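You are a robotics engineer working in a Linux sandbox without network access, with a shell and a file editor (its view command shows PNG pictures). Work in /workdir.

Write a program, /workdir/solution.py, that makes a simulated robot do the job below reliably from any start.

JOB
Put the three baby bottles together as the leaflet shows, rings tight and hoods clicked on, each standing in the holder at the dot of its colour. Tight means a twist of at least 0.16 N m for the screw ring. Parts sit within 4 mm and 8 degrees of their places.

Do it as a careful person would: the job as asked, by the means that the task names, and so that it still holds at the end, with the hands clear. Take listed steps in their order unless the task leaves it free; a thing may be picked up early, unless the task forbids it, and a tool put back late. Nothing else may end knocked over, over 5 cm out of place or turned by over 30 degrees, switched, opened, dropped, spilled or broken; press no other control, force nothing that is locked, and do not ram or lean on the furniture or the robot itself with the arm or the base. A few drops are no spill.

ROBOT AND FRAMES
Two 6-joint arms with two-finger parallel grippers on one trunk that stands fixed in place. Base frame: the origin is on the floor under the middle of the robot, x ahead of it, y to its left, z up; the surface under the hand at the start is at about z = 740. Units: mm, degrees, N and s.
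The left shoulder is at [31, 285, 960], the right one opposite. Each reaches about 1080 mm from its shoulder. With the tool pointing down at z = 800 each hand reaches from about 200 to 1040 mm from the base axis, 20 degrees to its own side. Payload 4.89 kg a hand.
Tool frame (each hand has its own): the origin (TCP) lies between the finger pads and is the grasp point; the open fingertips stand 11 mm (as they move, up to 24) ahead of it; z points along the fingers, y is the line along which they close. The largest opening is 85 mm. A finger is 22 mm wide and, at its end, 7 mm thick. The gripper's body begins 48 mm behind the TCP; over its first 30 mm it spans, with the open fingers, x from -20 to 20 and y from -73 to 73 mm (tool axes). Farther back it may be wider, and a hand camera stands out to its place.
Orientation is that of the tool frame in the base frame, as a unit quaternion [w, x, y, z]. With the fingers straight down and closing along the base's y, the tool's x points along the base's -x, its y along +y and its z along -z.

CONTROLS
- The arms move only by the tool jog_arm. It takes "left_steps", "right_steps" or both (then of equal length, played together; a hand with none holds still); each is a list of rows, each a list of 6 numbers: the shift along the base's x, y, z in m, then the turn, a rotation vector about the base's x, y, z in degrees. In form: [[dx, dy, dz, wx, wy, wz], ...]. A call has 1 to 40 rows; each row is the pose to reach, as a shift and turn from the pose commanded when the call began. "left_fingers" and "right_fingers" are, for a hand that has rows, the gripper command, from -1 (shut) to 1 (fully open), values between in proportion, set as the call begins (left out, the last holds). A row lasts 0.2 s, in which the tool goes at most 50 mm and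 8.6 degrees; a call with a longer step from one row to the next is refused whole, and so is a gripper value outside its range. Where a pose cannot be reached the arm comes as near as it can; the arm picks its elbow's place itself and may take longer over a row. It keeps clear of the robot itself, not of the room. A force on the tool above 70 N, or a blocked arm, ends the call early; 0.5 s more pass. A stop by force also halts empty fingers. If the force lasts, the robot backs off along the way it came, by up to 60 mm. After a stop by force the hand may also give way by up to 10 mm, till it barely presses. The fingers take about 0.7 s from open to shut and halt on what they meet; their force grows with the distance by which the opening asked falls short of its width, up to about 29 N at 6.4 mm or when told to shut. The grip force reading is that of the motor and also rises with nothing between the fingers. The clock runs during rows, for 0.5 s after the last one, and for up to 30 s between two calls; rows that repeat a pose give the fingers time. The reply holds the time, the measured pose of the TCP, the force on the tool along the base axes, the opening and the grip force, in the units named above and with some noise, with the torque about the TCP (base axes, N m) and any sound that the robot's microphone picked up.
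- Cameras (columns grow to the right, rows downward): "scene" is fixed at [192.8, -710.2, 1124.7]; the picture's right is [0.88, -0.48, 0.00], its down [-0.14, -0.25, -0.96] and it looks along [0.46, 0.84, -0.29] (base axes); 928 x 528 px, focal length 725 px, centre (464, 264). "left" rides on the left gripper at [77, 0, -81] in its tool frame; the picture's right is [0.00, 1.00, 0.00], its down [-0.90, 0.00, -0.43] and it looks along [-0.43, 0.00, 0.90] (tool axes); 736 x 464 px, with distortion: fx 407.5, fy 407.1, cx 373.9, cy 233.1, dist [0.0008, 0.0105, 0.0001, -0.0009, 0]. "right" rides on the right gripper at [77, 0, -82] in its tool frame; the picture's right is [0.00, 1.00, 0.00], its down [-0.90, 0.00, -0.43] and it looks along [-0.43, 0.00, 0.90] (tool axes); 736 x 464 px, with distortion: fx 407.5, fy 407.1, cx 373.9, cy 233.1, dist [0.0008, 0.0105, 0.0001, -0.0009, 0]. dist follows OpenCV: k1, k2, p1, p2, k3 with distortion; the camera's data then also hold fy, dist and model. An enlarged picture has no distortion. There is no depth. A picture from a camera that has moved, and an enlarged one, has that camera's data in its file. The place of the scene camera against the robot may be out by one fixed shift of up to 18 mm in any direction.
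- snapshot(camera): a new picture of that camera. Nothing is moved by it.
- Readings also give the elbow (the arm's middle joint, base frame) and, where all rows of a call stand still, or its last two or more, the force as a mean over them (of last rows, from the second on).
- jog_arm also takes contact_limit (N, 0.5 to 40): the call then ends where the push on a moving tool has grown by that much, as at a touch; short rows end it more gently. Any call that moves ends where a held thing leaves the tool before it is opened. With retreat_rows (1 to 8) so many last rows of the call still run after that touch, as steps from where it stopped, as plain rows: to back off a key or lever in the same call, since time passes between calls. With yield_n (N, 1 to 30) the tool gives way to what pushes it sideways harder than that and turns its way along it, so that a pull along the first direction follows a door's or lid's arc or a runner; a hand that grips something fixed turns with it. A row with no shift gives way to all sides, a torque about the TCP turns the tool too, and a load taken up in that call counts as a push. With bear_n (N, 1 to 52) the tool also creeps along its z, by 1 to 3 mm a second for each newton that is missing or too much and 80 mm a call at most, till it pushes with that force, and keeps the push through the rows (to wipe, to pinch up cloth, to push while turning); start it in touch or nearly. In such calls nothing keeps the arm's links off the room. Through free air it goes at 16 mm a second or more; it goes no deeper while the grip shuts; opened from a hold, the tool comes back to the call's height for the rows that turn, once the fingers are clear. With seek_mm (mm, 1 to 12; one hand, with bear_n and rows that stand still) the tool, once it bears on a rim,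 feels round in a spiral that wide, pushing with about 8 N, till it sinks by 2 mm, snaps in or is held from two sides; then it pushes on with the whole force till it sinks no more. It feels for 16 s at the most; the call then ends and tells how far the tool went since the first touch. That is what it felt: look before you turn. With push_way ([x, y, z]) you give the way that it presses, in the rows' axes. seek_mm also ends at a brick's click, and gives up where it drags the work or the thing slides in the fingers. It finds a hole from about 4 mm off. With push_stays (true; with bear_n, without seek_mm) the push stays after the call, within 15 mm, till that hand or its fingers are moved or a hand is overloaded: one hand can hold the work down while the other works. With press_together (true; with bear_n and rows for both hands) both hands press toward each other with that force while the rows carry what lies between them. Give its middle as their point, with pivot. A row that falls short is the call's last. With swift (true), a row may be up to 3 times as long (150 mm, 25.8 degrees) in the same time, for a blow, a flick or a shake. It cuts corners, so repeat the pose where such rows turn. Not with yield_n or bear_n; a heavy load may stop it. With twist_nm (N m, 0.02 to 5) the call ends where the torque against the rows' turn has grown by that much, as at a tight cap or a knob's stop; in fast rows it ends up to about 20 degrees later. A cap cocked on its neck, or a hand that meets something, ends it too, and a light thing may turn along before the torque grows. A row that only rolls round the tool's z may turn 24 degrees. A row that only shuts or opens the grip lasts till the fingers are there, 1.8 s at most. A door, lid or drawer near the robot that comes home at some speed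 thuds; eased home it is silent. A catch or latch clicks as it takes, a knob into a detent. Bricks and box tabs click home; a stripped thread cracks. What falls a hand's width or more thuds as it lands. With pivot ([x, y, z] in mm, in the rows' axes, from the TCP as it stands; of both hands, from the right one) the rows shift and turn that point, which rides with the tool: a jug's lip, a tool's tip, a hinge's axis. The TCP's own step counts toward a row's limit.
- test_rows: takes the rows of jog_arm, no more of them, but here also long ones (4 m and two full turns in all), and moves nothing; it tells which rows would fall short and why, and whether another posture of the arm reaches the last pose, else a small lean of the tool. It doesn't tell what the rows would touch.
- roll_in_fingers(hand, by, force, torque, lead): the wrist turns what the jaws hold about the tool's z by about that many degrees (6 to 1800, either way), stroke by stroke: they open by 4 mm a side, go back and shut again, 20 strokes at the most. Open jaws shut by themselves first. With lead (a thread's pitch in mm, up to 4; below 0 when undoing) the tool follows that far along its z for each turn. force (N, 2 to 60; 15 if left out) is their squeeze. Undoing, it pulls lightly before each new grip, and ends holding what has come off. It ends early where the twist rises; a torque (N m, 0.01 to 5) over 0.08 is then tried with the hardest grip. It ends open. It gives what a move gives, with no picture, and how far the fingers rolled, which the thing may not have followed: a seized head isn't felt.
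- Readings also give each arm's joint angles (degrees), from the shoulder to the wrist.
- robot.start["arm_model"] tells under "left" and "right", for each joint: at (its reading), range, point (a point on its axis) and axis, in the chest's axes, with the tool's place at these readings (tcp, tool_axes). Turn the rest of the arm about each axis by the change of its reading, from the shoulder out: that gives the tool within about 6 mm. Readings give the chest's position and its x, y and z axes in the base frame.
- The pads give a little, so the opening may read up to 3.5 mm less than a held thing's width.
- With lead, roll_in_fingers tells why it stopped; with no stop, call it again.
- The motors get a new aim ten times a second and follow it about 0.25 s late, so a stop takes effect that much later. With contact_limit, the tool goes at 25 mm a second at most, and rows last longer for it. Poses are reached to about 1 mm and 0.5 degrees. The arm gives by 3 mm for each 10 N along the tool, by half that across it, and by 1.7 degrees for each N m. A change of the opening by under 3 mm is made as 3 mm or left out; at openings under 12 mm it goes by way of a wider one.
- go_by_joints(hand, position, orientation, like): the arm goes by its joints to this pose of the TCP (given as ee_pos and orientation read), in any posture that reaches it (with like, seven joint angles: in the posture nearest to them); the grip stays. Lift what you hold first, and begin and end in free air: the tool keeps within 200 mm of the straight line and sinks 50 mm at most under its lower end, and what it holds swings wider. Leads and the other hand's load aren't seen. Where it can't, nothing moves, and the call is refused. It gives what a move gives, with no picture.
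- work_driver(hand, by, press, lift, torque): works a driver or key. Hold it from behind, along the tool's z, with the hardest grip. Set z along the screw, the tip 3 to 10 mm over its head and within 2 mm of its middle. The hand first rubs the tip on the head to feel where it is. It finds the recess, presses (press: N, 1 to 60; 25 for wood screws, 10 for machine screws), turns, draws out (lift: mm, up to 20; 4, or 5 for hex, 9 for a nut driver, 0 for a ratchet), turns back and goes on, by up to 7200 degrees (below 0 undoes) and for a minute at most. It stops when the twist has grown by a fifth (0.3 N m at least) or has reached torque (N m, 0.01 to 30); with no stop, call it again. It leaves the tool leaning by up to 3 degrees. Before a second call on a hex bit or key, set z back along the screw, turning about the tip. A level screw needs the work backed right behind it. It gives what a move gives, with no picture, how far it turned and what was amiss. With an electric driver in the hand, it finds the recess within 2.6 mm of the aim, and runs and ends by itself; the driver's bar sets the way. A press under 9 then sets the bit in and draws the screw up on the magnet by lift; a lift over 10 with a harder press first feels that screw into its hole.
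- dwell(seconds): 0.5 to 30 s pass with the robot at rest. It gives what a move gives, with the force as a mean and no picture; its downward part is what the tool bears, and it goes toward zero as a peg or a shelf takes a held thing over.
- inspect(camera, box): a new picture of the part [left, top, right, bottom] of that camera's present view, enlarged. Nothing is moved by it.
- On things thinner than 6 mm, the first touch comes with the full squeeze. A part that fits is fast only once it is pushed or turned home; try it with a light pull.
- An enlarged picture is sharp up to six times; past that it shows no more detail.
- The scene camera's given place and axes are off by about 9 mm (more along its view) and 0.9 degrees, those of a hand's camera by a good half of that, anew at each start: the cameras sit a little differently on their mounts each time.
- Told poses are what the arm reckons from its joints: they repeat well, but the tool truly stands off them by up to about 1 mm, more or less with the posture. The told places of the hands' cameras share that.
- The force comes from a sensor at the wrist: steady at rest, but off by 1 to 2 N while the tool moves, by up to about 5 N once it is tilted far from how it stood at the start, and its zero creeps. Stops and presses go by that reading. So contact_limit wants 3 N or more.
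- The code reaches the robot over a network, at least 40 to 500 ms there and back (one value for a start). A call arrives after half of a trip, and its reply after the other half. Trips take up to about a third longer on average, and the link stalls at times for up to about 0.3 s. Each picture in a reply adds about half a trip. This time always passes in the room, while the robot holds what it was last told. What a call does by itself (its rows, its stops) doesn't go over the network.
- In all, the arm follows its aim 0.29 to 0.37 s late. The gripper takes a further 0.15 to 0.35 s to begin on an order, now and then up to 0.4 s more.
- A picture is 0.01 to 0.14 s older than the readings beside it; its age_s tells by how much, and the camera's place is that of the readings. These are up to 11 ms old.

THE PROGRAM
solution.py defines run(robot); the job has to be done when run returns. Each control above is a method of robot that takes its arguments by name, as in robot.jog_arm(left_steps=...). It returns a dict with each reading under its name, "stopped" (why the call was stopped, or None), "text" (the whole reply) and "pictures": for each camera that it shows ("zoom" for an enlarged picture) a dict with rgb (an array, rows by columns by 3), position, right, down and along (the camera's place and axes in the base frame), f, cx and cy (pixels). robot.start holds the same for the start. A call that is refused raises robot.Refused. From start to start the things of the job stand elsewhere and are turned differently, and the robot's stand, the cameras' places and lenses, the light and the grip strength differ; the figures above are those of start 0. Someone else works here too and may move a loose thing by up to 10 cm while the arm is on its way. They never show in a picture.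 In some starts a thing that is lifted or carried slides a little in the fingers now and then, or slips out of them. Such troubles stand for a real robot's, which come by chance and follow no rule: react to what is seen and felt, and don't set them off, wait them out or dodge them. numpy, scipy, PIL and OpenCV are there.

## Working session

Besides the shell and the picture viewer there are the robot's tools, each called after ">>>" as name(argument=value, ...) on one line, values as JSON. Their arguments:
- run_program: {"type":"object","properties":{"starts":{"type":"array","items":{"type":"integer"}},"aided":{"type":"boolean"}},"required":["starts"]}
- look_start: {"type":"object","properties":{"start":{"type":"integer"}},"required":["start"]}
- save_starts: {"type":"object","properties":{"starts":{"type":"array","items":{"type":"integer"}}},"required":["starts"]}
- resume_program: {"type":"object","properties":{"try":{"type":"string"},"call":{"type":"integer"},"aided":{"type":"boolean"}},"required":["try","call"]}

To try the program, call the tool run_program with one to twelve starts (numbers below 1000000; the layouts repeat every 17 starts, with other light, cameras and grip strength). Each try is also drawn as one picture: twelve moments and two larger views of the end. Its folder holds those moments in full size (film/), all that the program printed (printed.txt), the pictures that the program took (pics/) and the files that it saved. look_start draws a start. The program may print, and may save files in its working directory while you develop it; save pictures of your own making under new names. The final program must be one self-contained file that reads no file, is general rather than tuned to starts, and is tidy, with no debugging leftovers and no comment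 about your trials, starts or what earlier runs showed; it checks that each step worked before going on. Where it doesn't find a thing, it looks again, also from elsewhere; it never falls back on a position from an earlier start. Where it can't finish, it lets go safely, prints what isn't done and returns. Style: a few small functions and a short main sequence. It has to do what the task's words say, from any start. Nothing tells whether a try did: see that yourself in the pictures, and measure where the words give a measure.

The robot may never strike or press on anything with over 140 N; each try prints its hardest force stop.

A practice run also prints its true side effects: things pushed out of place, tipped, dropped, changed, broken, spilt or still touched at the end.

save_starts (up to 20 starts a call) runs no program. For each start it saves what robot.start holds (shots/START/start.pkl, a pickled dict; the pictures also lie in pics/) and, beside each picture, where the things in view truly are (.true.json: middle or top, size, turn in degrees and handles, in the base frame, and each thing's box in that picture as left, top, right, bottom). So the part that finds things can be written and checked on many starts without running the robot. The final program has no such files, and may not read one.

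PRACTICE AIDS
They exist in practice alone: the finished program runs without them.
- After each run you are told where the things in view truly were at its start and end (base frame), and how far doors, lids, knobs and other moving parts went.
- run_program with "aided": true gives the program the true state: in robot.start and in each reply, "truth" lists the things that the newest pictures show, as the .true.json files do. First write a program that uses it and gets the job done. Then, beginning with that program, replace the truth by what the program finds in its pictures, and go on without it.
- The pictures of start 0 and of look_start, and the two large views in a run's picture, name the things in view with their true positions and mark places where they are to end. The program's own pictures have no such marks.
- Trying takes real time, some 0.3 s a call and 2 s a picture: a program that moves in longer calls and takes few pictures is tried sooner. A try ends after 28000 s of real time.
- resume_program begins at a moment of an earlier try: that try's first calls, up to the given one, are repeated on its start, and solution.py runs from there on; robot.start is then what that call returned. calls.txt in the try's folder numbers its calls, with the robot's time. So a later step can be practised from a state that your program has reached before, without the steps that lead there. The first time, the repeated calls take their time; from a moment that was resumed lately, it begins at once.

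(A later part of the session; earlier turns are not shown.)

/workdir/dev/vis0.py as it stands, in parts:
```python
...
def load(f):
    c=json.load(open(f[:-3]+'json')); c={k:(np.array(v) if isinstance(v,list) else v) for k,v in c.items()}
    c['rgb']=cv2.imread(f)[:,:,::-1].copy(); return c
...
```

View /tmp/a.jpg

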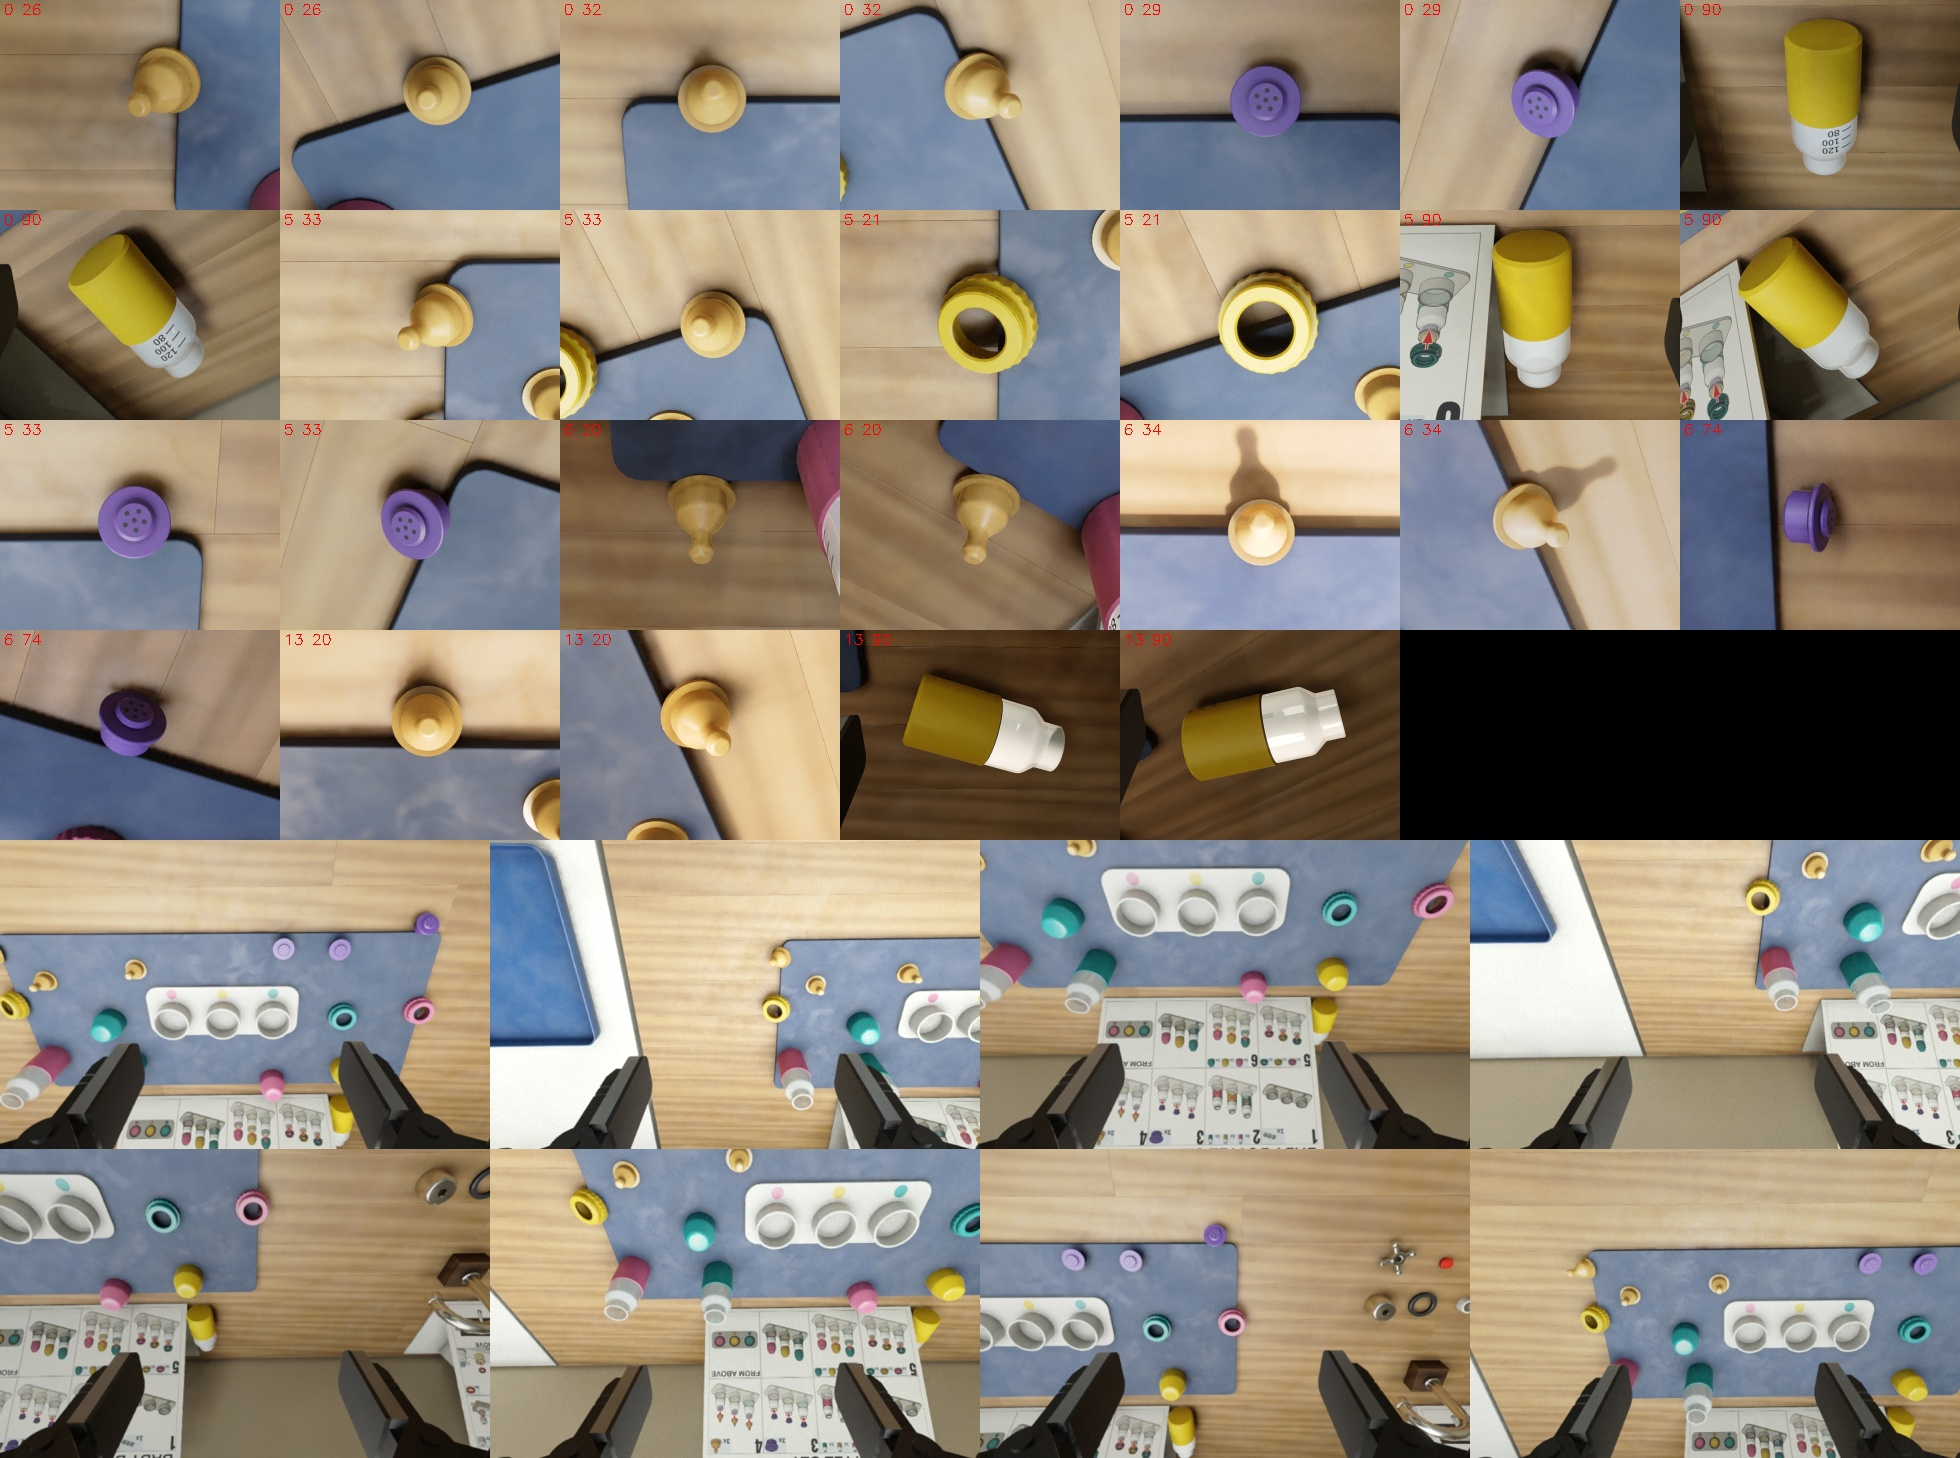

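>>> run_program(starts=[19,20,24,26,28,29], aided=true)

```text
start 19: the program ran to its end; ended at 86 s after 70 calls; force stops 0; side effects: none; picture: runs/012_start19/film.png
truly, at the start (base frame, mm): bottle holder middle [626.0, 140.0, 767.0], turned -90.0 degrees; baby bottle middle [781.0, -28.0, 805.0], turned -132.0 degrees; vent insert middle [479.0, 434.0, 755.0], turned 115.0 degrees; bottle teat middle [484.0, -208.0, 764.0], turned -55.0 degrees; baby bottle middle [728.0, 487.0, 805.0], turned 98.0 degrees; vent insert middle [527.0, 119.0, 760.0], turned 38.0 degrees; bottle teat middle [537.0, -47.0, 768.0], turned -25.0 degrees; baby bottle middle [779.0, -117.0, 805.0], turned 151.0 degrees; vent insert middle [518.0, 277.0, 760.0], turned -128.0 degrees; bottle teat middle [554.0, -225.0, 763.0], turned 18.0 degrees; screw ring middle [683.0, 326.0, 759.0], turned 144.0 degrees; bottle hood middle [694.0, -81.0, 772.0], turned 105.0 degrees; screw ring middle [620.0, -166.0, 759.0], turned 163.0 degrees; bottle hood middle [772.0, 317.0, 772.0], turned -172.0 degrees; screw ring middle [617.0, 427.0, 759.0], turned -113.0 degrees; bottle hood middle [736.0, 224.0, 772.0], turned -4.0 degrees
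truly, at the end (base frame, mm): bottle holder middle [626.0, 140.0, 767.0], turned -90.0 degrees; baby bottle middle [781.0, -28.0, 805.0], turned -132.0 degrees; vent insert middle [479.0, 434.0, 755.0], turned 115.0 degrees; bottle teat middle [484.0, -208.0, 764.0], turned -55.0 degrees; baby bottle middle [728.0, 487.0, 805.0], turned 98.0 degrees; vent insert middle [527.0, 119.0, 760.0], turned 38.0 degrees; bottle teat middle [537.0, -47.0, 768.0], turned -25.0 degrees; baby bottle middle [779.0, -117.0, 805.0], turned 151.0 degrees; vent insert middle [518.0, 277.0, 760.0], turned -128.0 degrees; bottle teat middle [554.0, -225.0, 763.0], turned 18.0 degrees; screw ring middle [683.0, 326.0, 759.0], turned 144.0 degrees; bottle hood middle [694.0, -81.0, 772.0], turned 105.0 degrees; screw ring middle [620.0, -166.0, 759.0], turned 163.0 degrees; bottle hood middle [772.0, 317.0, 772.0], turned -172.0 degrees; screw ring middle [617.0, 427.0, 759.0], turned -113.0 degrees; bottle hood middle [736.0, 224.0, 772.0], turned -4.0 degrees

start 20: the program ran to its end; ended at 76 s after 56 calls; force stops 0; side effects: none; picture: runs/012_start20/film.png
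truly, at the start (base frame, mm): bottle holder middle [728.0, 109.0, 767.0], turned 13.0 degrees; baby bottle middle [835.0, -62.0, 805.0], turned 4.0 degrees; vent insert middle [585.0, 312.0, 760.0], turned 119.0 degrees; bottle teat middle [641.0, -9.0, 768.0], turned 60.0 degrees; baby bottle middle [953.0, 471.0, 766.0], turned 99.0 degrees; vent insert middle [549.0, 169.0, 760.0], turned 132.0 degrees; bottle teat middle [649.0, -80.0, 768.0], turned 172.0 degrees; baby bottle middle [836.0, -171.0, 805.0], turned -62.0 degrees; vent insert middle [778.0, 441.0, 760.0], turned 45.0 degrees; bottle teat middle [564.0, -21.0, 768.0], turned 164.0 degrees; screw ring middle [676.0, 295.0, 759.0], turned -3.0 degrees; bottle hood middle [729.0, -84.0, 772.0], turned -114.0 degrees; screw ring middle [679.0, -202.0, 759.0], turned -166.0 degrees; bottle hood middle [828.0, 325.0, 772.0], turned 39.0 degrees; screw ring middle [672.0, 451.0, 759.0], turned -159.0 degrees; bottle hood middle [775.0, 230.0, 772.0], turned 92.0 degrees
truly, at the end (base frame, mm): bottle holder middle [728.0, 109.0, 767.0], turned 13.0 degrees; baby bottle middle [835.0, -62.0, 805.0], turned 4.0 degrees; vent insert middle [585.0, 312.0, 760.0], turned 119.0 degrees; bottle teat middle [641.0, -9.0, 768.0], turned 60.0 degrees; baby bottle middle [953.0, 471.0, 766.0], turned 99.0 degrees; vent insert middle [549.0, 169.0, 760.0], turned 132.0 degrees; bottle teat middle [649.0, -80.0, 768.0], turned 172.0 degrees; baby bottle middle [836.0, -171.0, 805.0], turned -62.0 degrees; vent insert middle [778.0, 441.0, 760.0], turned 45.0 degrees; bottle teat middle [564.0, -21.0, 768.0], turned 164.0 degrees; screw ring middle [676.0, 295.0, 759.0], turned -3.0 degrees; bottle hood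 middle [729.0, -84.0, 772.0], turned -114.0 degrees; screw ring middle [679.0, -202.0, 759.0], turned -166.0 degrees; bottle hood middle [828.0, 325.0, 772.0], turned 39.0 degrees; screw ring middle [672.0, 451.0, 759.0], turned -159.0 degrees; bottle hood middle [775.0, 230.0, 772.0], turned 92.0 degrees

start 24: the program ran to its end; ended at 74 s after 54 calls; force stops 0; side effects: none; picture: runs/012_start24/film.png
truly, at the start (base frame, mm): bottle holder middle [673.0, 140.0, 767.0], turned -91.0 degrees; baby bottle middle [776.0, -42.0, 805.0], turned -115.0 degrees; vent insert middle [593.0, 478.0, 760.0], turned -39.0 degrees; bottle teat middle [585.0, -4.0, 768.0], turned -29.0 degrees; baby bottle middle [787.0, 468.0, 805.0], turned -120.0 degrees; vent insert middle [528.0, 313.0, 750.0], turned -16.0 degrees; bottle teat middle [578.0, 104.0, 768.0], turned 33.0 degrees; baby bottle middle [952.0, -148.0, 766.0], turned -105.0 degrees; vent insert middle [587.0, 396.0, 760.0], turned -62.0 degrees; bottle teat middle [535.0, -85.0, 768.0], turned 180.0 degrees; screw ring middle [697.0, 340.0, 759.0], turned -91.0 degrees; bottle hood middle [699.0, -65.0, 772.0], turned 99.0 degrees; screw ring middle [711.0, -194.0, 759.0], turned 1.0 degrees; bottle hood middle [827.0, 297.0, 772.0], turned -177.0 degrees; screw ring middle [695.0, 472.0, 759.0], turned 23.0 degrees; bottle hood middle [825.0, 173.0, 772.0], turned -138.0 degrees
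truly, at the end (base frame, mm): bottle holder middle [673.0, 140.0, 767.0], turned -91.0 degrees; baby bottle middle [776.0, -42.0, 805.0], turned -115.0 degrees; vent insert middle [593.0, 478.0, 760.0], turned -39.0 degrees; bottle teat middle [585.0, -4.0, 768.0], turned -29.0 degrees; baby bottle middle [787.0, 468.0, 805.0], turned -120.0 degrees; vent insert middle [528.0, 313.0, 750.0], turned -16.0 degrees; bottle teat middle [578.0, 104.0, 768.0], turned 33.0 degrees; baby bottle middle [952.0, -148.0, 766.0], turned -105.0 degrees; vent insert middle [587.0, 396.0, 760.0], turned -62.0 degrees; bottle teat middle [535.0, -85.0, 768.0], turned 180.0 degrees; screw ring middle [697.0, 340.0, 759.0], turned -91.0 degrees; bottle hood middle [699.0, -65.0, 772.0], turned 99.0 degrees; screw ring middle [711.0, -194.0, 759.0], turned 1.0 degrees; bottle hood middle [827.0, 297.0, 772.0], turned -177.0 degrees; screw ring middle [695.0, 472.0, 759.0], turned 23.0 degrees; bottle hood middle [825.0, 173.0, 772.0], turned -138.0 degrees

start 26: the program ran to its end; ended at 93 s after 66 calls; force stops 0; side effects: none; picture: runs/012_start26/film.png
truly, at the start (base frame, mm): bottle holder middle [623.0, 147.0, 767.0], turned -91.0 degrees; baby bottle middle [738.0, 4.0, 805.0], turned -34.0 degrees; vent insert middle [574.0, 497.0, 760.0], turned -18.0 degrees; bottle teat middle [498.0, 152.0, 768.0], turned -41.0 degrees; baby bottle middle [761.0, 456.0, 805.0], turned 163.0 degrees; vent insert middle [478.0, 440.0, 754.0], turned -165.0 degrees; bottle teat middle [602.0, -114.0, 768.0], turned 49.0 degrees; baby bottle middle [773.0, -137.0, 805.0], turned -26.0 degrees; vent insert middle [467.0, 298.0, 755.0], turned -83.0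 degrees; bottle teat middle [726.0, -218.0, 763.0], turned -168.0 degrees; screw ring middle [639.0, 366.0, 759.0], turned 12.0 degrees; bottle hood middle [660.0, -23.0, 772.0], turned 91.0 degrees; screw ring middle [610.0, -199.0, 759.0], turned -39.0 degrees; bottle hood middle [745.0, 346.0, 772.0], turned -91.0 degrees; screw ring middle [648.0, 483.0, 759.0], turned -126.0 degrees; bottle hood middle [780.0, 247.0, 772.0], turned -128.0 degrees
truly, at the end (base frame, mm): bottle holder middle [623.0, 147.0, 767.0], turned -91.0 degrees; baby bottle middle [738.0, 4.0, 805.0], turned -34.0 degrees; vent insert middle [574.0, 497.0, 760.0], turned -18.0 degrees; bottle teat middle [498.0, 152.0, 768.0], turned -41.0 degrees; baby bottle middle [761.0, 456.0, 805.0], turned 163.0 degrees; vent insert middle [478.0, 440.0, 754.0], turned -165.0 degrees; bottle teat middle [602.0, -114.0, 768.0], turned 49.0 degrees; baby bottle middle [773.0, -137.0, 805.0], turned -26.0 degrees; vent insert middle [467.0, 298.0, 755.0], turned -83.0 degrees; bottle teat middle [726.0, -218.0, 763.0], turned -168.0 degrees; screw ring middle [639.0, 366.0, 759.0], turned 12.0 degrees; bottle hood middle [660.0, -23.0, 772.0], turned 91.0 degrees; screw ring middle [610.0, -199.0, 759.0], turned -39.0 degrees; bottle hood middle [745.0, 346.0, 772.0], turned -91.0 degrees; screw ring middle [648.0, 483.0, 759.0], turned -126.0 degrees; bottle hood middle [780.0, 247.0, 772.0], turned -128.0 degrees

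start 28: the program ran to its end; ended at 101 s after 64 calls; force stops 0; side effects: none; picture: runs/012_start28/film.png
truly, at the start (base frame, mm): bottle holder middle [714.0, 71.0, 767.0], turned -174.0 degrees; baby bottle middle [772.0, -64.0, 805.0], turned -64.0 degrees; vent insert middle [568.0, 191.0, 760.0], turned -69.0 degrees; bottle teat middle [864.0, -185.0, 763.0], turned 142.0 degrees; baby bottle middle [831.0, 430.0, 805.0], turned -93.0 degrees; vent insert middle [528.0, 394.0, 755.0], turned -65.0 degrees; bottle teat middle [541.0, 60.0, 768.0], turned 175.0 degrees; baby bottle middle [740.0, -205.0, 805.0], turned 64.0 degrees; vent insert middle [670.0, 230.0, 760.0], turned -65.0 degrees; bottle teat middle [565.0, -152.0, 768.0], turned 101.0 degrees; screw ring middle [695.0, 300.0, 759.0], turned -91.0 degrees; bottle hood middle [675.0, -39.0, 772.0], turned -56.0 degrees; screw ring middle [659.0, -217.0, 757.0], turned 74.0 degrees; bottle hood middle [795.0, 340.0, 772.0], turned -90.0 degrees; screw ring middle [716.0, 443.0, 759.0], turned -22.0 degrees; bottle hood middle [840.0, 262.0, 772.0], turned -104.0 degrees
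truly, at the end (base frame, mm): bottle holder middle [714.0, 71.0, 767.0], turned -174.0 degrees; baby bottle middle [772.0, -64.0, 805.0], turned -64.0 degrees; vent insert middle [568.0, 191.0, 760.0], turned -69.0 degrees; bottle teat middle [864.0, -185.0, 763.0], turned 142.0 degrees; baby bottle middle [831.0, 430.0, 805.0], turned -93.0 degrees; vent insert middle [528.0, 394.0, 755.0], turned -65.0 degrees; bottle teat middle [541.0, 60.0, 768.0], turned 175.0 degrees; baby bottle middle [740.0, -205.0, 805.0], turned 64.0 degrees; vent insert middle [670.0, 230.0, 760.0], turned -65.0 degrees; bottle teat middle [565.0, -152.0, 768.0], turned 101.0 degrees; screw ring middle [695.0, 300.0, 759.0], turned -91.0 degrees; bottle hood middle [675.0, -39.0, 772.0], turned -56.0 degrees; screw ring middle [659.0, -217.0, 757.0], turned 74.0 degrees; bottle hood middle [795.0, 340.0, 772.0], turned -90.0 degrees; screw ring middle [716.0, 443.0, 759.0], turned -22.0 degrees; bottle hood middle [840.0, 262.0, 772.0], turned -104.0 degrees

start 29: the program ran to its end; ended at 87 s after 64 calls; force stops 0; side effects: none; picture: runs/012_start29/film.png
truly, at the start (base frame, mm): bottle holder middle [675.0, 137.0, 767.0], turned -89.0 degrees; baby bottle middle [830.0, -31.0, 805.0], turned -58.0 degrees; vent insert middle [531.0, 492.0, 755.0], turned -46.0 degrees; bottle teat middle [564.0, -22.0, 768.0], turned -29.0 degrees; baby bottle middle [761.0, 431.0, 805.0], turned -135.0 degrees; vent insert middle [521.0, 243.0, 750.0], turned 78.0 degrees; bottle teat middle [688.0, -108.0, 768.0], turned 49.0 degrees; baby bottle middle [839.0, -293.0, 765.0], turned -178.0 degrees; vent insert middle [549.0, 167.0, 760.0], turned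 84.0 degrees; bottle teat middle [562.0, -148.0, 768.0], turned 157.0 degrees; screw ring middle [688.0, 338.0, 759.0], turned -89.0 degrees; bottle hood middle [702.0, -39.0, 772.0], turned 79.0 degrees; screw ring middle [690.0, -216.0, 758.0], turned -52.0 degrees; bottle hood middle [818.0, 353.0, 772.0], turned 99.0 degrees; screw ring middle [681.0, 472.0, 759.0], turned 93.0 degrees; bottle hood middle [821.0, 211.0, 772.0], turned 164.0 degrees
truly, at the end (base frame, mm): bottle holder middle [675.0, 137.0, 767.0], turned -89.0 degrees; baby bottle middle [830.0, -31.0, 805.0], turned -58.0 degrees; vent insert middle [531.0, 492.0, 755.0], turned -46.0 degrees; bottle teat middle [564.0, -22.0, 768.0], turned -29.0 degrees; baby bottle middle [761.0, 431.0, 805.0], turned -135.0 degrees; vent insert middle [521.0, 243.0, 750.0], turned 78.0 degrees; bottle teat middle [688.0, -108.0, 768.0], turned 49.0 degrees; baby bottle middle [839.0, -293.0, 765.0], turned -178.0 degrees; vent insert middle [549.0, 167.0, 760.0], turned 84.0 degrees; bottle teat middle [562.0, -148.0, 768.0], turned 157.0 degrees; screw ring middle [688.0, 338.0, 759.0], turned -89.0 degrees; bottle hood middle [702.0, -39.0, 772.0], turned 79.0 degrees; screw ring middle [690.0, -216.0, 758.0], turned -52.0 degrees; bottle hood middle [818.0, 353.0, 772.0], turned 99.0 degrees; screw ring middle [681.0, 472.0, 759.0], turned 93.0 degrees; bottle hood middle [821.0, 211.0, 772.0], turned 164.0 degrees
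```

```bash
cd /workdir; cat > /tmp/g.py <<'EOF'
import pickle,cv2,numpy as np,glob
ims=[]
for f in sorted(glob.glob('runs/01[12]*/data.pkl')):
    D=pickle.load(open(f,'rb'))
    es=[e for e in D['log'] if e['tag']=='survey'][1:2]
    for e in es:
        i=e['pic']['rgb'][20:400,300:]
        L=np.log(cv2.GaussianBlur(i.astype(np.float32),(0,0),1)+8)
        y=L[...,1]-L[...,2]; r=L[...,0]-L[...,1]
        a=np.clip((y-1.0*r)*400+60,0,255).astype(np.uint8)
        ims+= [cv2.resize(x,(327,285),interpolation=cv2.INTER_AREA) for x in (i,np.dstack([a]*3))]
while len(ims)%6: ims.append(ims[0]*0)
cv2.imwrite('/tmp/a.jpg',np.vstack([np.hstack(ims[i:i+6]) for i in range(0,len(ims),6)])[:,:,::-1])
EOF
python3 /tmp/g.py
```

```text
(no output)
```

View /tmp/a.jpg

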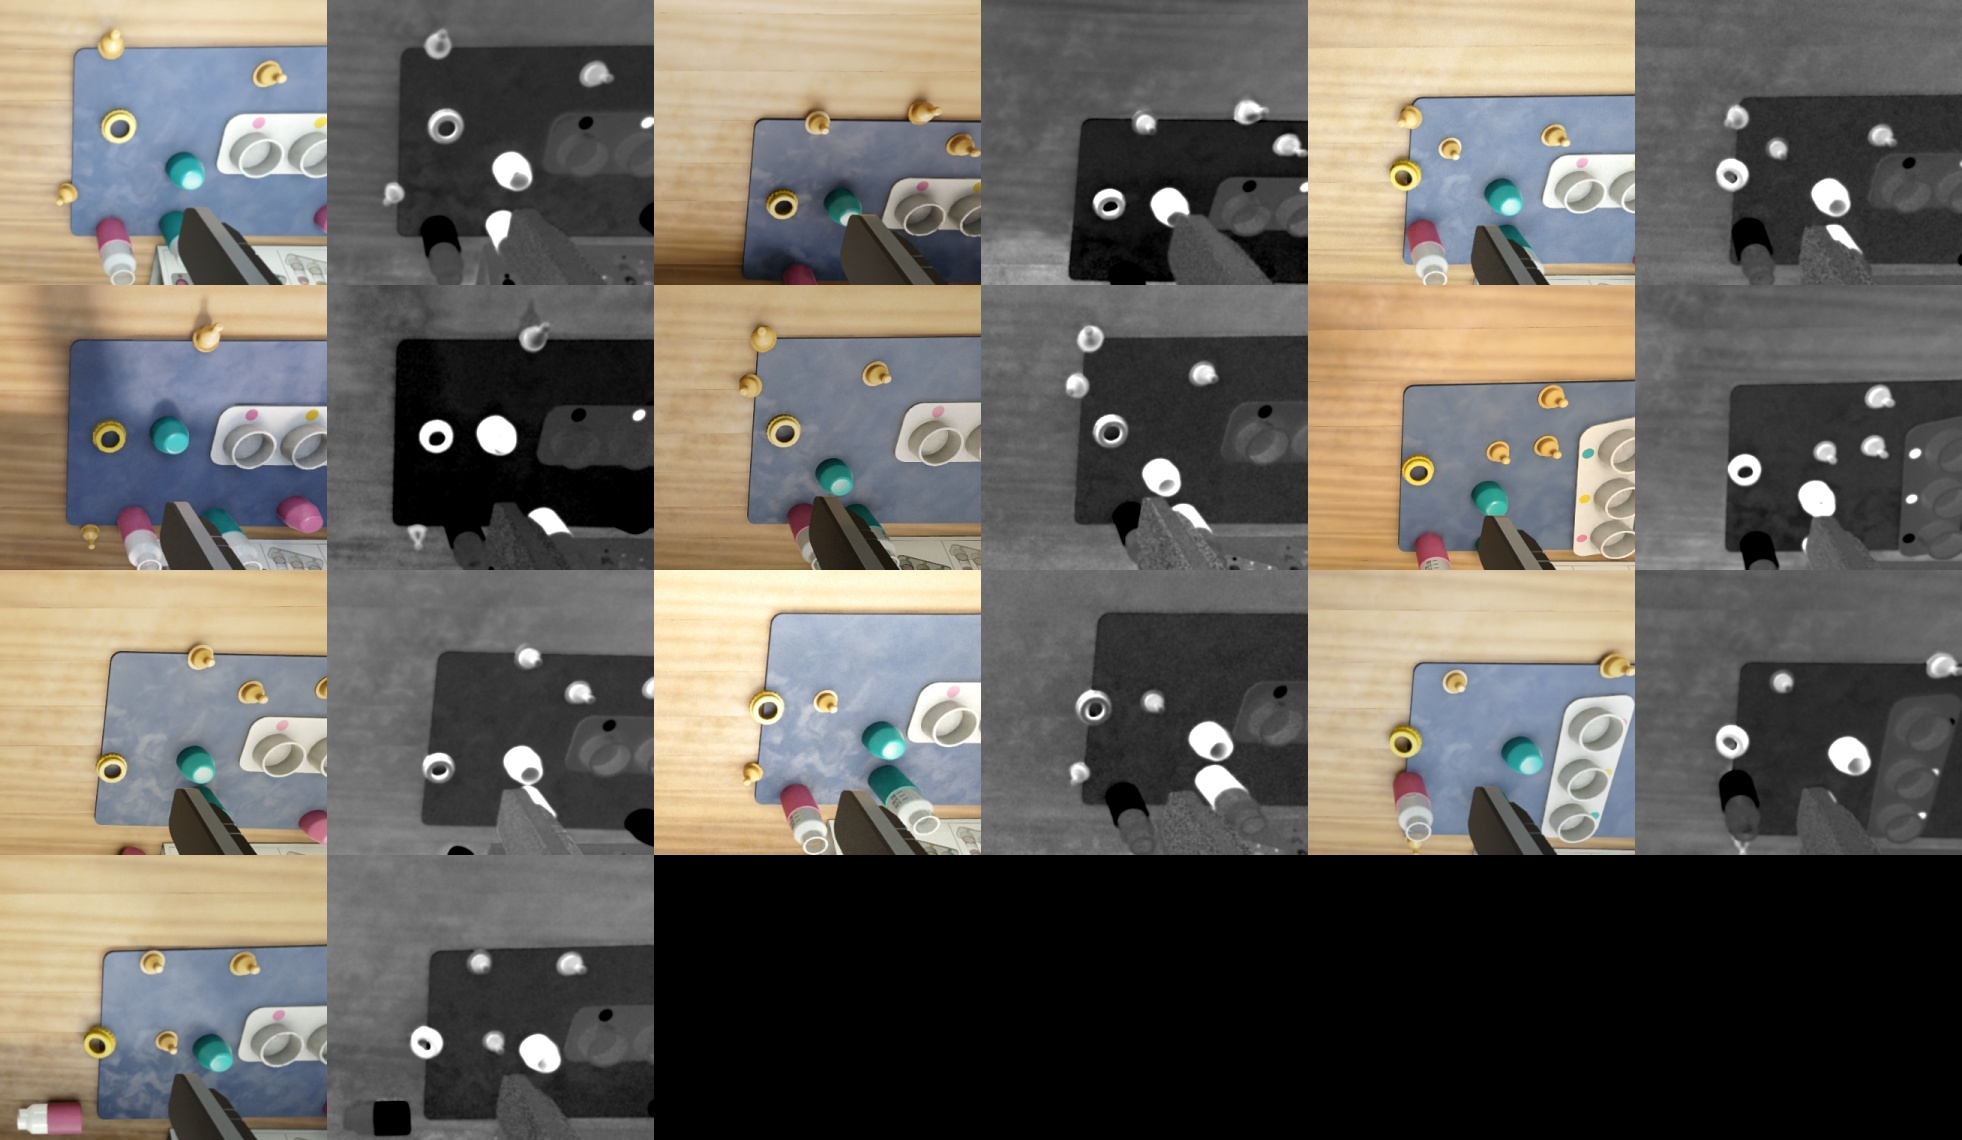

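```bash
cd /workdir; ls; ls dev runs; cat dev/lib0.py; cat dev/vis0.py; cat dev/collect.py
```

```text
dev
pics
runs
shots
solution.py
start0
dev:
collect.py
lib0.py
mont.py
vis0.py

runs:
002_start0
003_start0
004_start0
005_start0
006_start8
007_start8
008_start8
009_start8
010_start8
011_start0
011_start13
011_start5
011_start6
012_start19
012_start20
012_start24
012_start26
012_start28
012_start29
import numpy as np, pickle, time
from scipy.spatial.transform import Rotation as Rot
np.set_printoptions(precision=2, suppress=True, linewidth=200)
DOWN=np.diag([-1.,1,-1])
def rz(a): return Rot.from_euler('z',a,degrees=True).as_matrix()
def ry(a): return Rot.from_euler('y',a,degrees=True).as_matrix()
def rx(a): return Rot.from_euler('x',a,degrees=True).as_matrix()
class B:
    def __init__(s,robot):
        s.r=robot; s.last=robot.start; s.truth=robot.start.get('truth'); s.n=0
    def call(s,name,show=False,**k):
        r=getattr(s.r,name)(**k); s.n+=1
        if 'left_ee_pos' in r: s.last=r
        if r.get('truth'): s.truth=r['truth']
        if show: print(s.n,name,{a:b for a,b in k.items() if 'steps' not in a},'->',r['stopped'],'|',s.brief(r))
        return r
    def brief(s,r):
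        keep=[l for l in r['text'].split('\n') if not any(w in l for w in ['elbow','chest','joint angles','orientation'])]
        return ' ; '.join(keep)
    def pose(s,h):
        q=s.last[h+'_orientation']
        return np.array(s.last[h+'_ee_pos'],float),Rot.from_quat([*q[1:],q[0]]).as_matrix()
    def rows(s,h,p,R,step=45,rstep=8,n=None):
        p0,R0=s.pose(h)
        if R is None: R=R0
        d=np.array(p,float)-p0; w=Rot.from_matrix(R@R0.T).as_rotvec(degrees=True)
        n=n or int(max(1,np.ceil(np.linalg.norm(d)/step),np.ceil(np.linalg.norm(w)/rstep)))
        return [[*(d*i/n/1000),*(w*i/n)] for i in range(1,n+1)]
    def move(s,h,p,R=None,step=45,rstep=8,gap=None,show=False,hold=0,**k):
        rows=s.rows(h,p,R,step,rstep); rows+= [rows[-1]]*hold
        if gap is not None: k[h+'_fingers']=gap/42.5-1
        return s.call('jog_arm',show=show,**{h+'_steps':[[float(x) for x in r] for r in rows]},**k)
    def grip(s,h,gap,show=False):
        return s.call('jog_arm',show=show,**{h+'_steps':[[0]*6],h+'_fingers':gap/42.5-1})
    def snap(s,c): return s.call('snapshot',camera=c)['pictures'][c]
    def zoom(s,c,P,half):
        pic=s.snap(c); d=np.array(P)-pic['position']; z=d@pic['along']
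        u=pic['cx']+pic['f']*(d@pic['right'])/z; v=pic['cy']+pic['f']*(d@pic['down'])/z; r=pic['f']*half/z
        return s.call('inspect',camera=c,box=[int(u-r*1.58),int(v-r),int(u+r*1.58),int(v+r)])['pictures']['zoom']
    def aim(s,h,P,R,dist,**k):
        cam=np.array([77,0,-81.]); al=np.array([-.43,0,.9026])
        return s.move(h,np.array(P)-R@(cam+al*dist),R,**k)
def tip(g): return 10.6+np.sqrt(57.15**2-(g/2-4.9)**2)-43.0
def things(robot,name): return [np.array(t['centre']) for t in robot.start['truth'] if t['name']==name]
def say(b,h,tag,r=None):
    r=r or b.last
    std=('clock','left_','right_','chest','left joints','right joints')
    extra=[l for l in r['text'].split('\n') if not l.startswith(std)]
    print(b.n,tag,r['clock'],r[h+'_ee_pos'],'F',r.get(h+'_mean force',r[h+'_ft_force']),'M',r[h+'_moment'],'gap',r[h+'_finger_gap'],r[h+'_finger_force'],[e[:110] for e in extra])
def goto(b,h,p,R=None,**k):
    b.move(h,p,R,**k)
def pick(b,h,xy,ztip,width,yaw=0,up=960):
    R=rz(yaw)@DOWN
    p=b.pose(h)[0]; b.move(h,[p[0],p[1],max(p[2],up)])
    b.move(h,[*xy[:2],up],R,gap=min(85,width+22))
    z=ztip+tip(width)
    b.move(h,[*xy[:2],z+20],R); b.move(h,[*xy[:2],z],R,step=10,hold=1); say(b,h,'at')
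    b.grip(h,0); say(b,h,'grip')
    b.move(h,[*xy[:2],up],R); say(b,h,'lift')
    return z
import cv2,json,numpy as np
np.set_printoptions(precision=2, suppress=True, linewidth=200)
def load(f):
    c=json.load(open(f[:-3]+'json')); c={k:(np.array(v) if isinstance(v,list) else v) for k,v in c.items()}
    c['rgb']=cv2.imread(f)[:,:,::-1].copy(); return c
def ray(c,u,v):
    d=c['along']+c['right']*(u-c['cx'])/c['f']+c['down']*(v-c['cy'])/c.get('fy',c['f']); return d/np.linalg.norm(d)
def onz(c,u,v,z):
    d=ray(c,u,v); return c['position']+d*(z-c['position'][2])/d[2]
def proj(c,P):
    d=np.asarray(P,float)-c['position']; z=d@c['along']
    return np.stack([c['cx']+c['f']*(d@c['right'])/z,c['cy']+c.get('fy',c['f'])*(d@c['down'])/z],-1)
def tri(cs,uvs):
    A=np.zeros((3,3));b=np.zeros(3)
    for c,uv in zip(cs,uvs):
        d=ray(c,*uv); M=np.eye(3)-np.outer(d,d); A+=M; b+=M@c['position']
    return np.linalg.solve(A,b)
def ortho(c,z,x0,x1,y0,y1,s=4):
    X,Y=np.meshgrid(np.arange(x0,x1,1/s),np.arange(y0,y1,1/s),indexing='ij')
    uv=proj(c,np.stack([X,Y,X*0+z],-1)).astype(np.float32)
    return cv2.remap(c['rgb'],uv[...,0],uv[...,1],cv2.INTER_CUBIC)
import numpy as np, pickle, time
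from scipy.spatial.transform import Rotation as Rot
np.set_printoptions(precision=2, suppress=True, linewidth=200)
DOWN=np.diag([-1.,1,-1])
def rz(a): return Rot.from_euler('z',a,degrees=True).as_matrix()
def ry(a): return Rot.from_euler('y',a,degrees=True).as_matrix()
def rx(a): return Rot.from_euler('x',a,degrees=True).as_matrix()
class B:
    def __init__(s,robot):
        s.r=robot; s.last=robot.start; s.truth=robot.start.get('truth'); s.n=0
    def call(s,name,show=False,**k):
        r=getattr(s.r,name)(**k); s.n+=1
        if 'left_ee_pos' in r: s.last=r
        if r.get('truth'): s.truth=r['truth']
        if show: print(s.n,name,{a:b for a,b in k.items() if 'steps' not in a},'->',r['stopped'],'|',s.brief(r))
        return r
    def brief(s,r):
        keep=[l for l in r['text'].split('\n') if not any(w in l for w in ['elbow','chest','joint angles','orientation'])]
        return ' ; '.join(keep)
    def pose(s,h):
        q=s.last[h+'_orientation']
        return np.array(s.last[h+'_ee_pos'],float),Rot.from_quat([*q[1:],q[0]]).as_matrix()
    def rows(s,h,p,R,step=45,rstep=8,n=None):
        p0,R0=s.pose(h)
        if R is None: R=R0
        d=np.array(p,float)-p0; w=Rot.from_matrix(R@R0.T).as_rotvec(degrees=True)
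        n=n or int(max(1,np.ceil(np.linalg.norm(d)/step),np.ceil(np.linalg.norm(w)/rstep)))
        return [[*(d*i/n/1000),*(w*i/n)] for i in range(1,n+1)]
    def move(s,h,p,R=None,step=45,rstep=8,gap=None,show=False,hold=0,**k):
        rows=s.rows(h,p,R,step,rstep); rows+= [rows[-1]]*hold
        if gap is not None: k[h+'_fingers']=gap/42.5-1
        return s.call('jog_arm',show=show,**{h+'_steps':[[float(x) for x in r] for r in rows]},**k)
    def grip(s,h,gap,show=False):
        return s.call('jog_arm',show=show,**{h+'_steps':[[0]*6],h+'_fingers':gap/42.5-1})
    def snap(s,c): return s.call('snapshot',camera=c)['pictures'][c]
    def zoom(s,c,P,half):
        pic=s.snap(c); d=np.array(P)-pic['position']; z=d@pic['along']
        u=pic['cx']+pic['f']*(d@pic['right'])/z; v=pic['cy']+pic['f']*(d@pic['down'])/z; r=pic['f']*half/z
        return s.call('inspect',camera=c,box=[int(u-r*1.58),int(v-r),int(u+r*1.58),int(v+r)])['pictures']['zoom']
    def aim(s,h,P,R,dist,**k):
        cam=np.array([77,0,-81.]); al=np.array([-.43,0,.9026])
        return s.move(h,np.array(P)-R@(cam+al*dist),R,**k)
def tip(g): return 10.6+np.sqrt(57.15**2-(g/2-4.9)**2)-43.0
def things(robot,name): return [np.array(t['centre']) for t in robot.start['truth'] if t['name']==name]
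def say(b,h,tag,r=None):
    r=r or b.last
    std=('clock','left_','right_','chest','left joints','right joints')
    extra=[l for l in r['text'].split('\n') if not l.startswith(std)]
    print(b.n,tag,r['clock'],r[h+'_ee_pos'],'F',r.get(h+'_mean force',r[h+'_ft_force']),'M',r[h+'_moment'],'gap',r[h+'_finger_gap'],r[h+'_finger_force'],[e[:110] for e in extra])
def goto(b,h,p,R=None,**k):
    b.move(h,p,R,**k)
def pick(b,h,xy,ztip,width,yaw=0,up=960):
    R=rz(yaw)@DOWN
    p=b.pose(h)[0]; b.move(h,[p[0],p[1],max(p[2],up)])
    b.move(h,[*xy[:2],up],R,gap=min(85,width+22))
    z=ztip+tip(width)
    b.move(h,[*xy[:2],z+20],R); b.move(h,[*xy[:2],z],R,step=10,hold=1); say(b,h,'at')
    b.grip(h,0); say(b,h,'grip')
    b.move(h,[*xy[:2],up],R); say(b,h,'lift')
    return z
import json
def run(robot):
    b=B(robot); T=robot.start['truth']; log=[]
    def both(pl,Rl,pr,Rr):
        n=max(len(b.rows('left',pl,Rl)),len(b.rows('right',pr,Rr)))
        f=lambda rows:[[float(x) for x in r] for r in rows]
        b.call('jog_arm',left_steps=f(b.rows('left',pl,Rl,n=n)),right_steps=f(b.rows('right',pr,Rr,n=n)))
    def keep(tag,h,pic): log.append(dict(tag=tag,hand=h,pic={k:v for k,v in pic.items()},pose=b.pose(h)))
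    F=ry(-20)@DOWN
    for yl,yr,x,z,R in [(180,-280,520,1090,DOWN),(180,-280,590,1080,F),(470,0,590,1080,F),(470,0,520,1090,DOWN)]:
        both([x,yl,z],R,[x,yr,z],R)
        for h in ('left','right'): keep('survey',h,b.snap(h))
    H=np.array([t for t in T if 'holder' in t['name']][0]['centre'])
    for h,s,o in (('right',-1,'left'),('left',1,'right')):
        b.move(o,[430,-s*450,1050],DOWN)
        C=H+[-60,s*90,0]
        for yaw,z in [(-110,1000),(-70,900),(-20,1000),(20,900),(70,1000),(110,900)]:
            b.move(h,[C[0],C[1],z],rz(yaw)@DOWN,hold=1); keep('cal',h,b.snap(h))
        b.move(h,[C[0],C[1],950],DOWN)
        for t in sorted(T,key=lambda t:t['centre'][1]):
            P=np.array(t['centre'])
            if (P[1]-H[1])*s<0 or 'holder' in t['name']: continue
            if t['tilt']==0 and t['foot_top_z'][0]>745 and (int(P[0]+P[1])%3): continue
            up=0 if t['name']!='baby bottle' or t['tilt'] else 60
            for yaw,back in [(0,20),(s*70,60)][:2 if t['tilt'] or 'baby' in t['name'] else 1]:
                R=rz(-yaw)@DOWN
                p=P+R@[back,0,-125-up*.5]
                if P[0]>H[0]+170: 
                    p=np.array([P[0]-90,P[1]+(s*70 if yaw else 0),900]); R=rz(-yaw*.5)@DOWN
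                b.move(h,p,R,hold=1)
                p,R=b.pose(h); cam=p+R@[77,0,-81.5]; al=R@[-.431,0,.9024]; d=P-cam; z=d@al
                u=372+407*(d@R[:,1])/z; v=233+407*(d@np.cross(al,R[:,1]))/z; r=407*(75 if 'baby' in t['name'] else 50)/z
                box=[max(0,u-r*1.58),max(0,v-r),min(735,u+r*1.58),min(463,v+r)]
                try: keep(t,h,b.call('inspect',camera=h,box=[int(x) for x in box])['pictures']['zoom'])
                except robot.Refused as e: print(e)
        b.move(h,[500,s*300,1000],DOWN)
    pickle.dump(dict(log=log,truth=T,start=robot.start),open('data.pkl','wb'))
```

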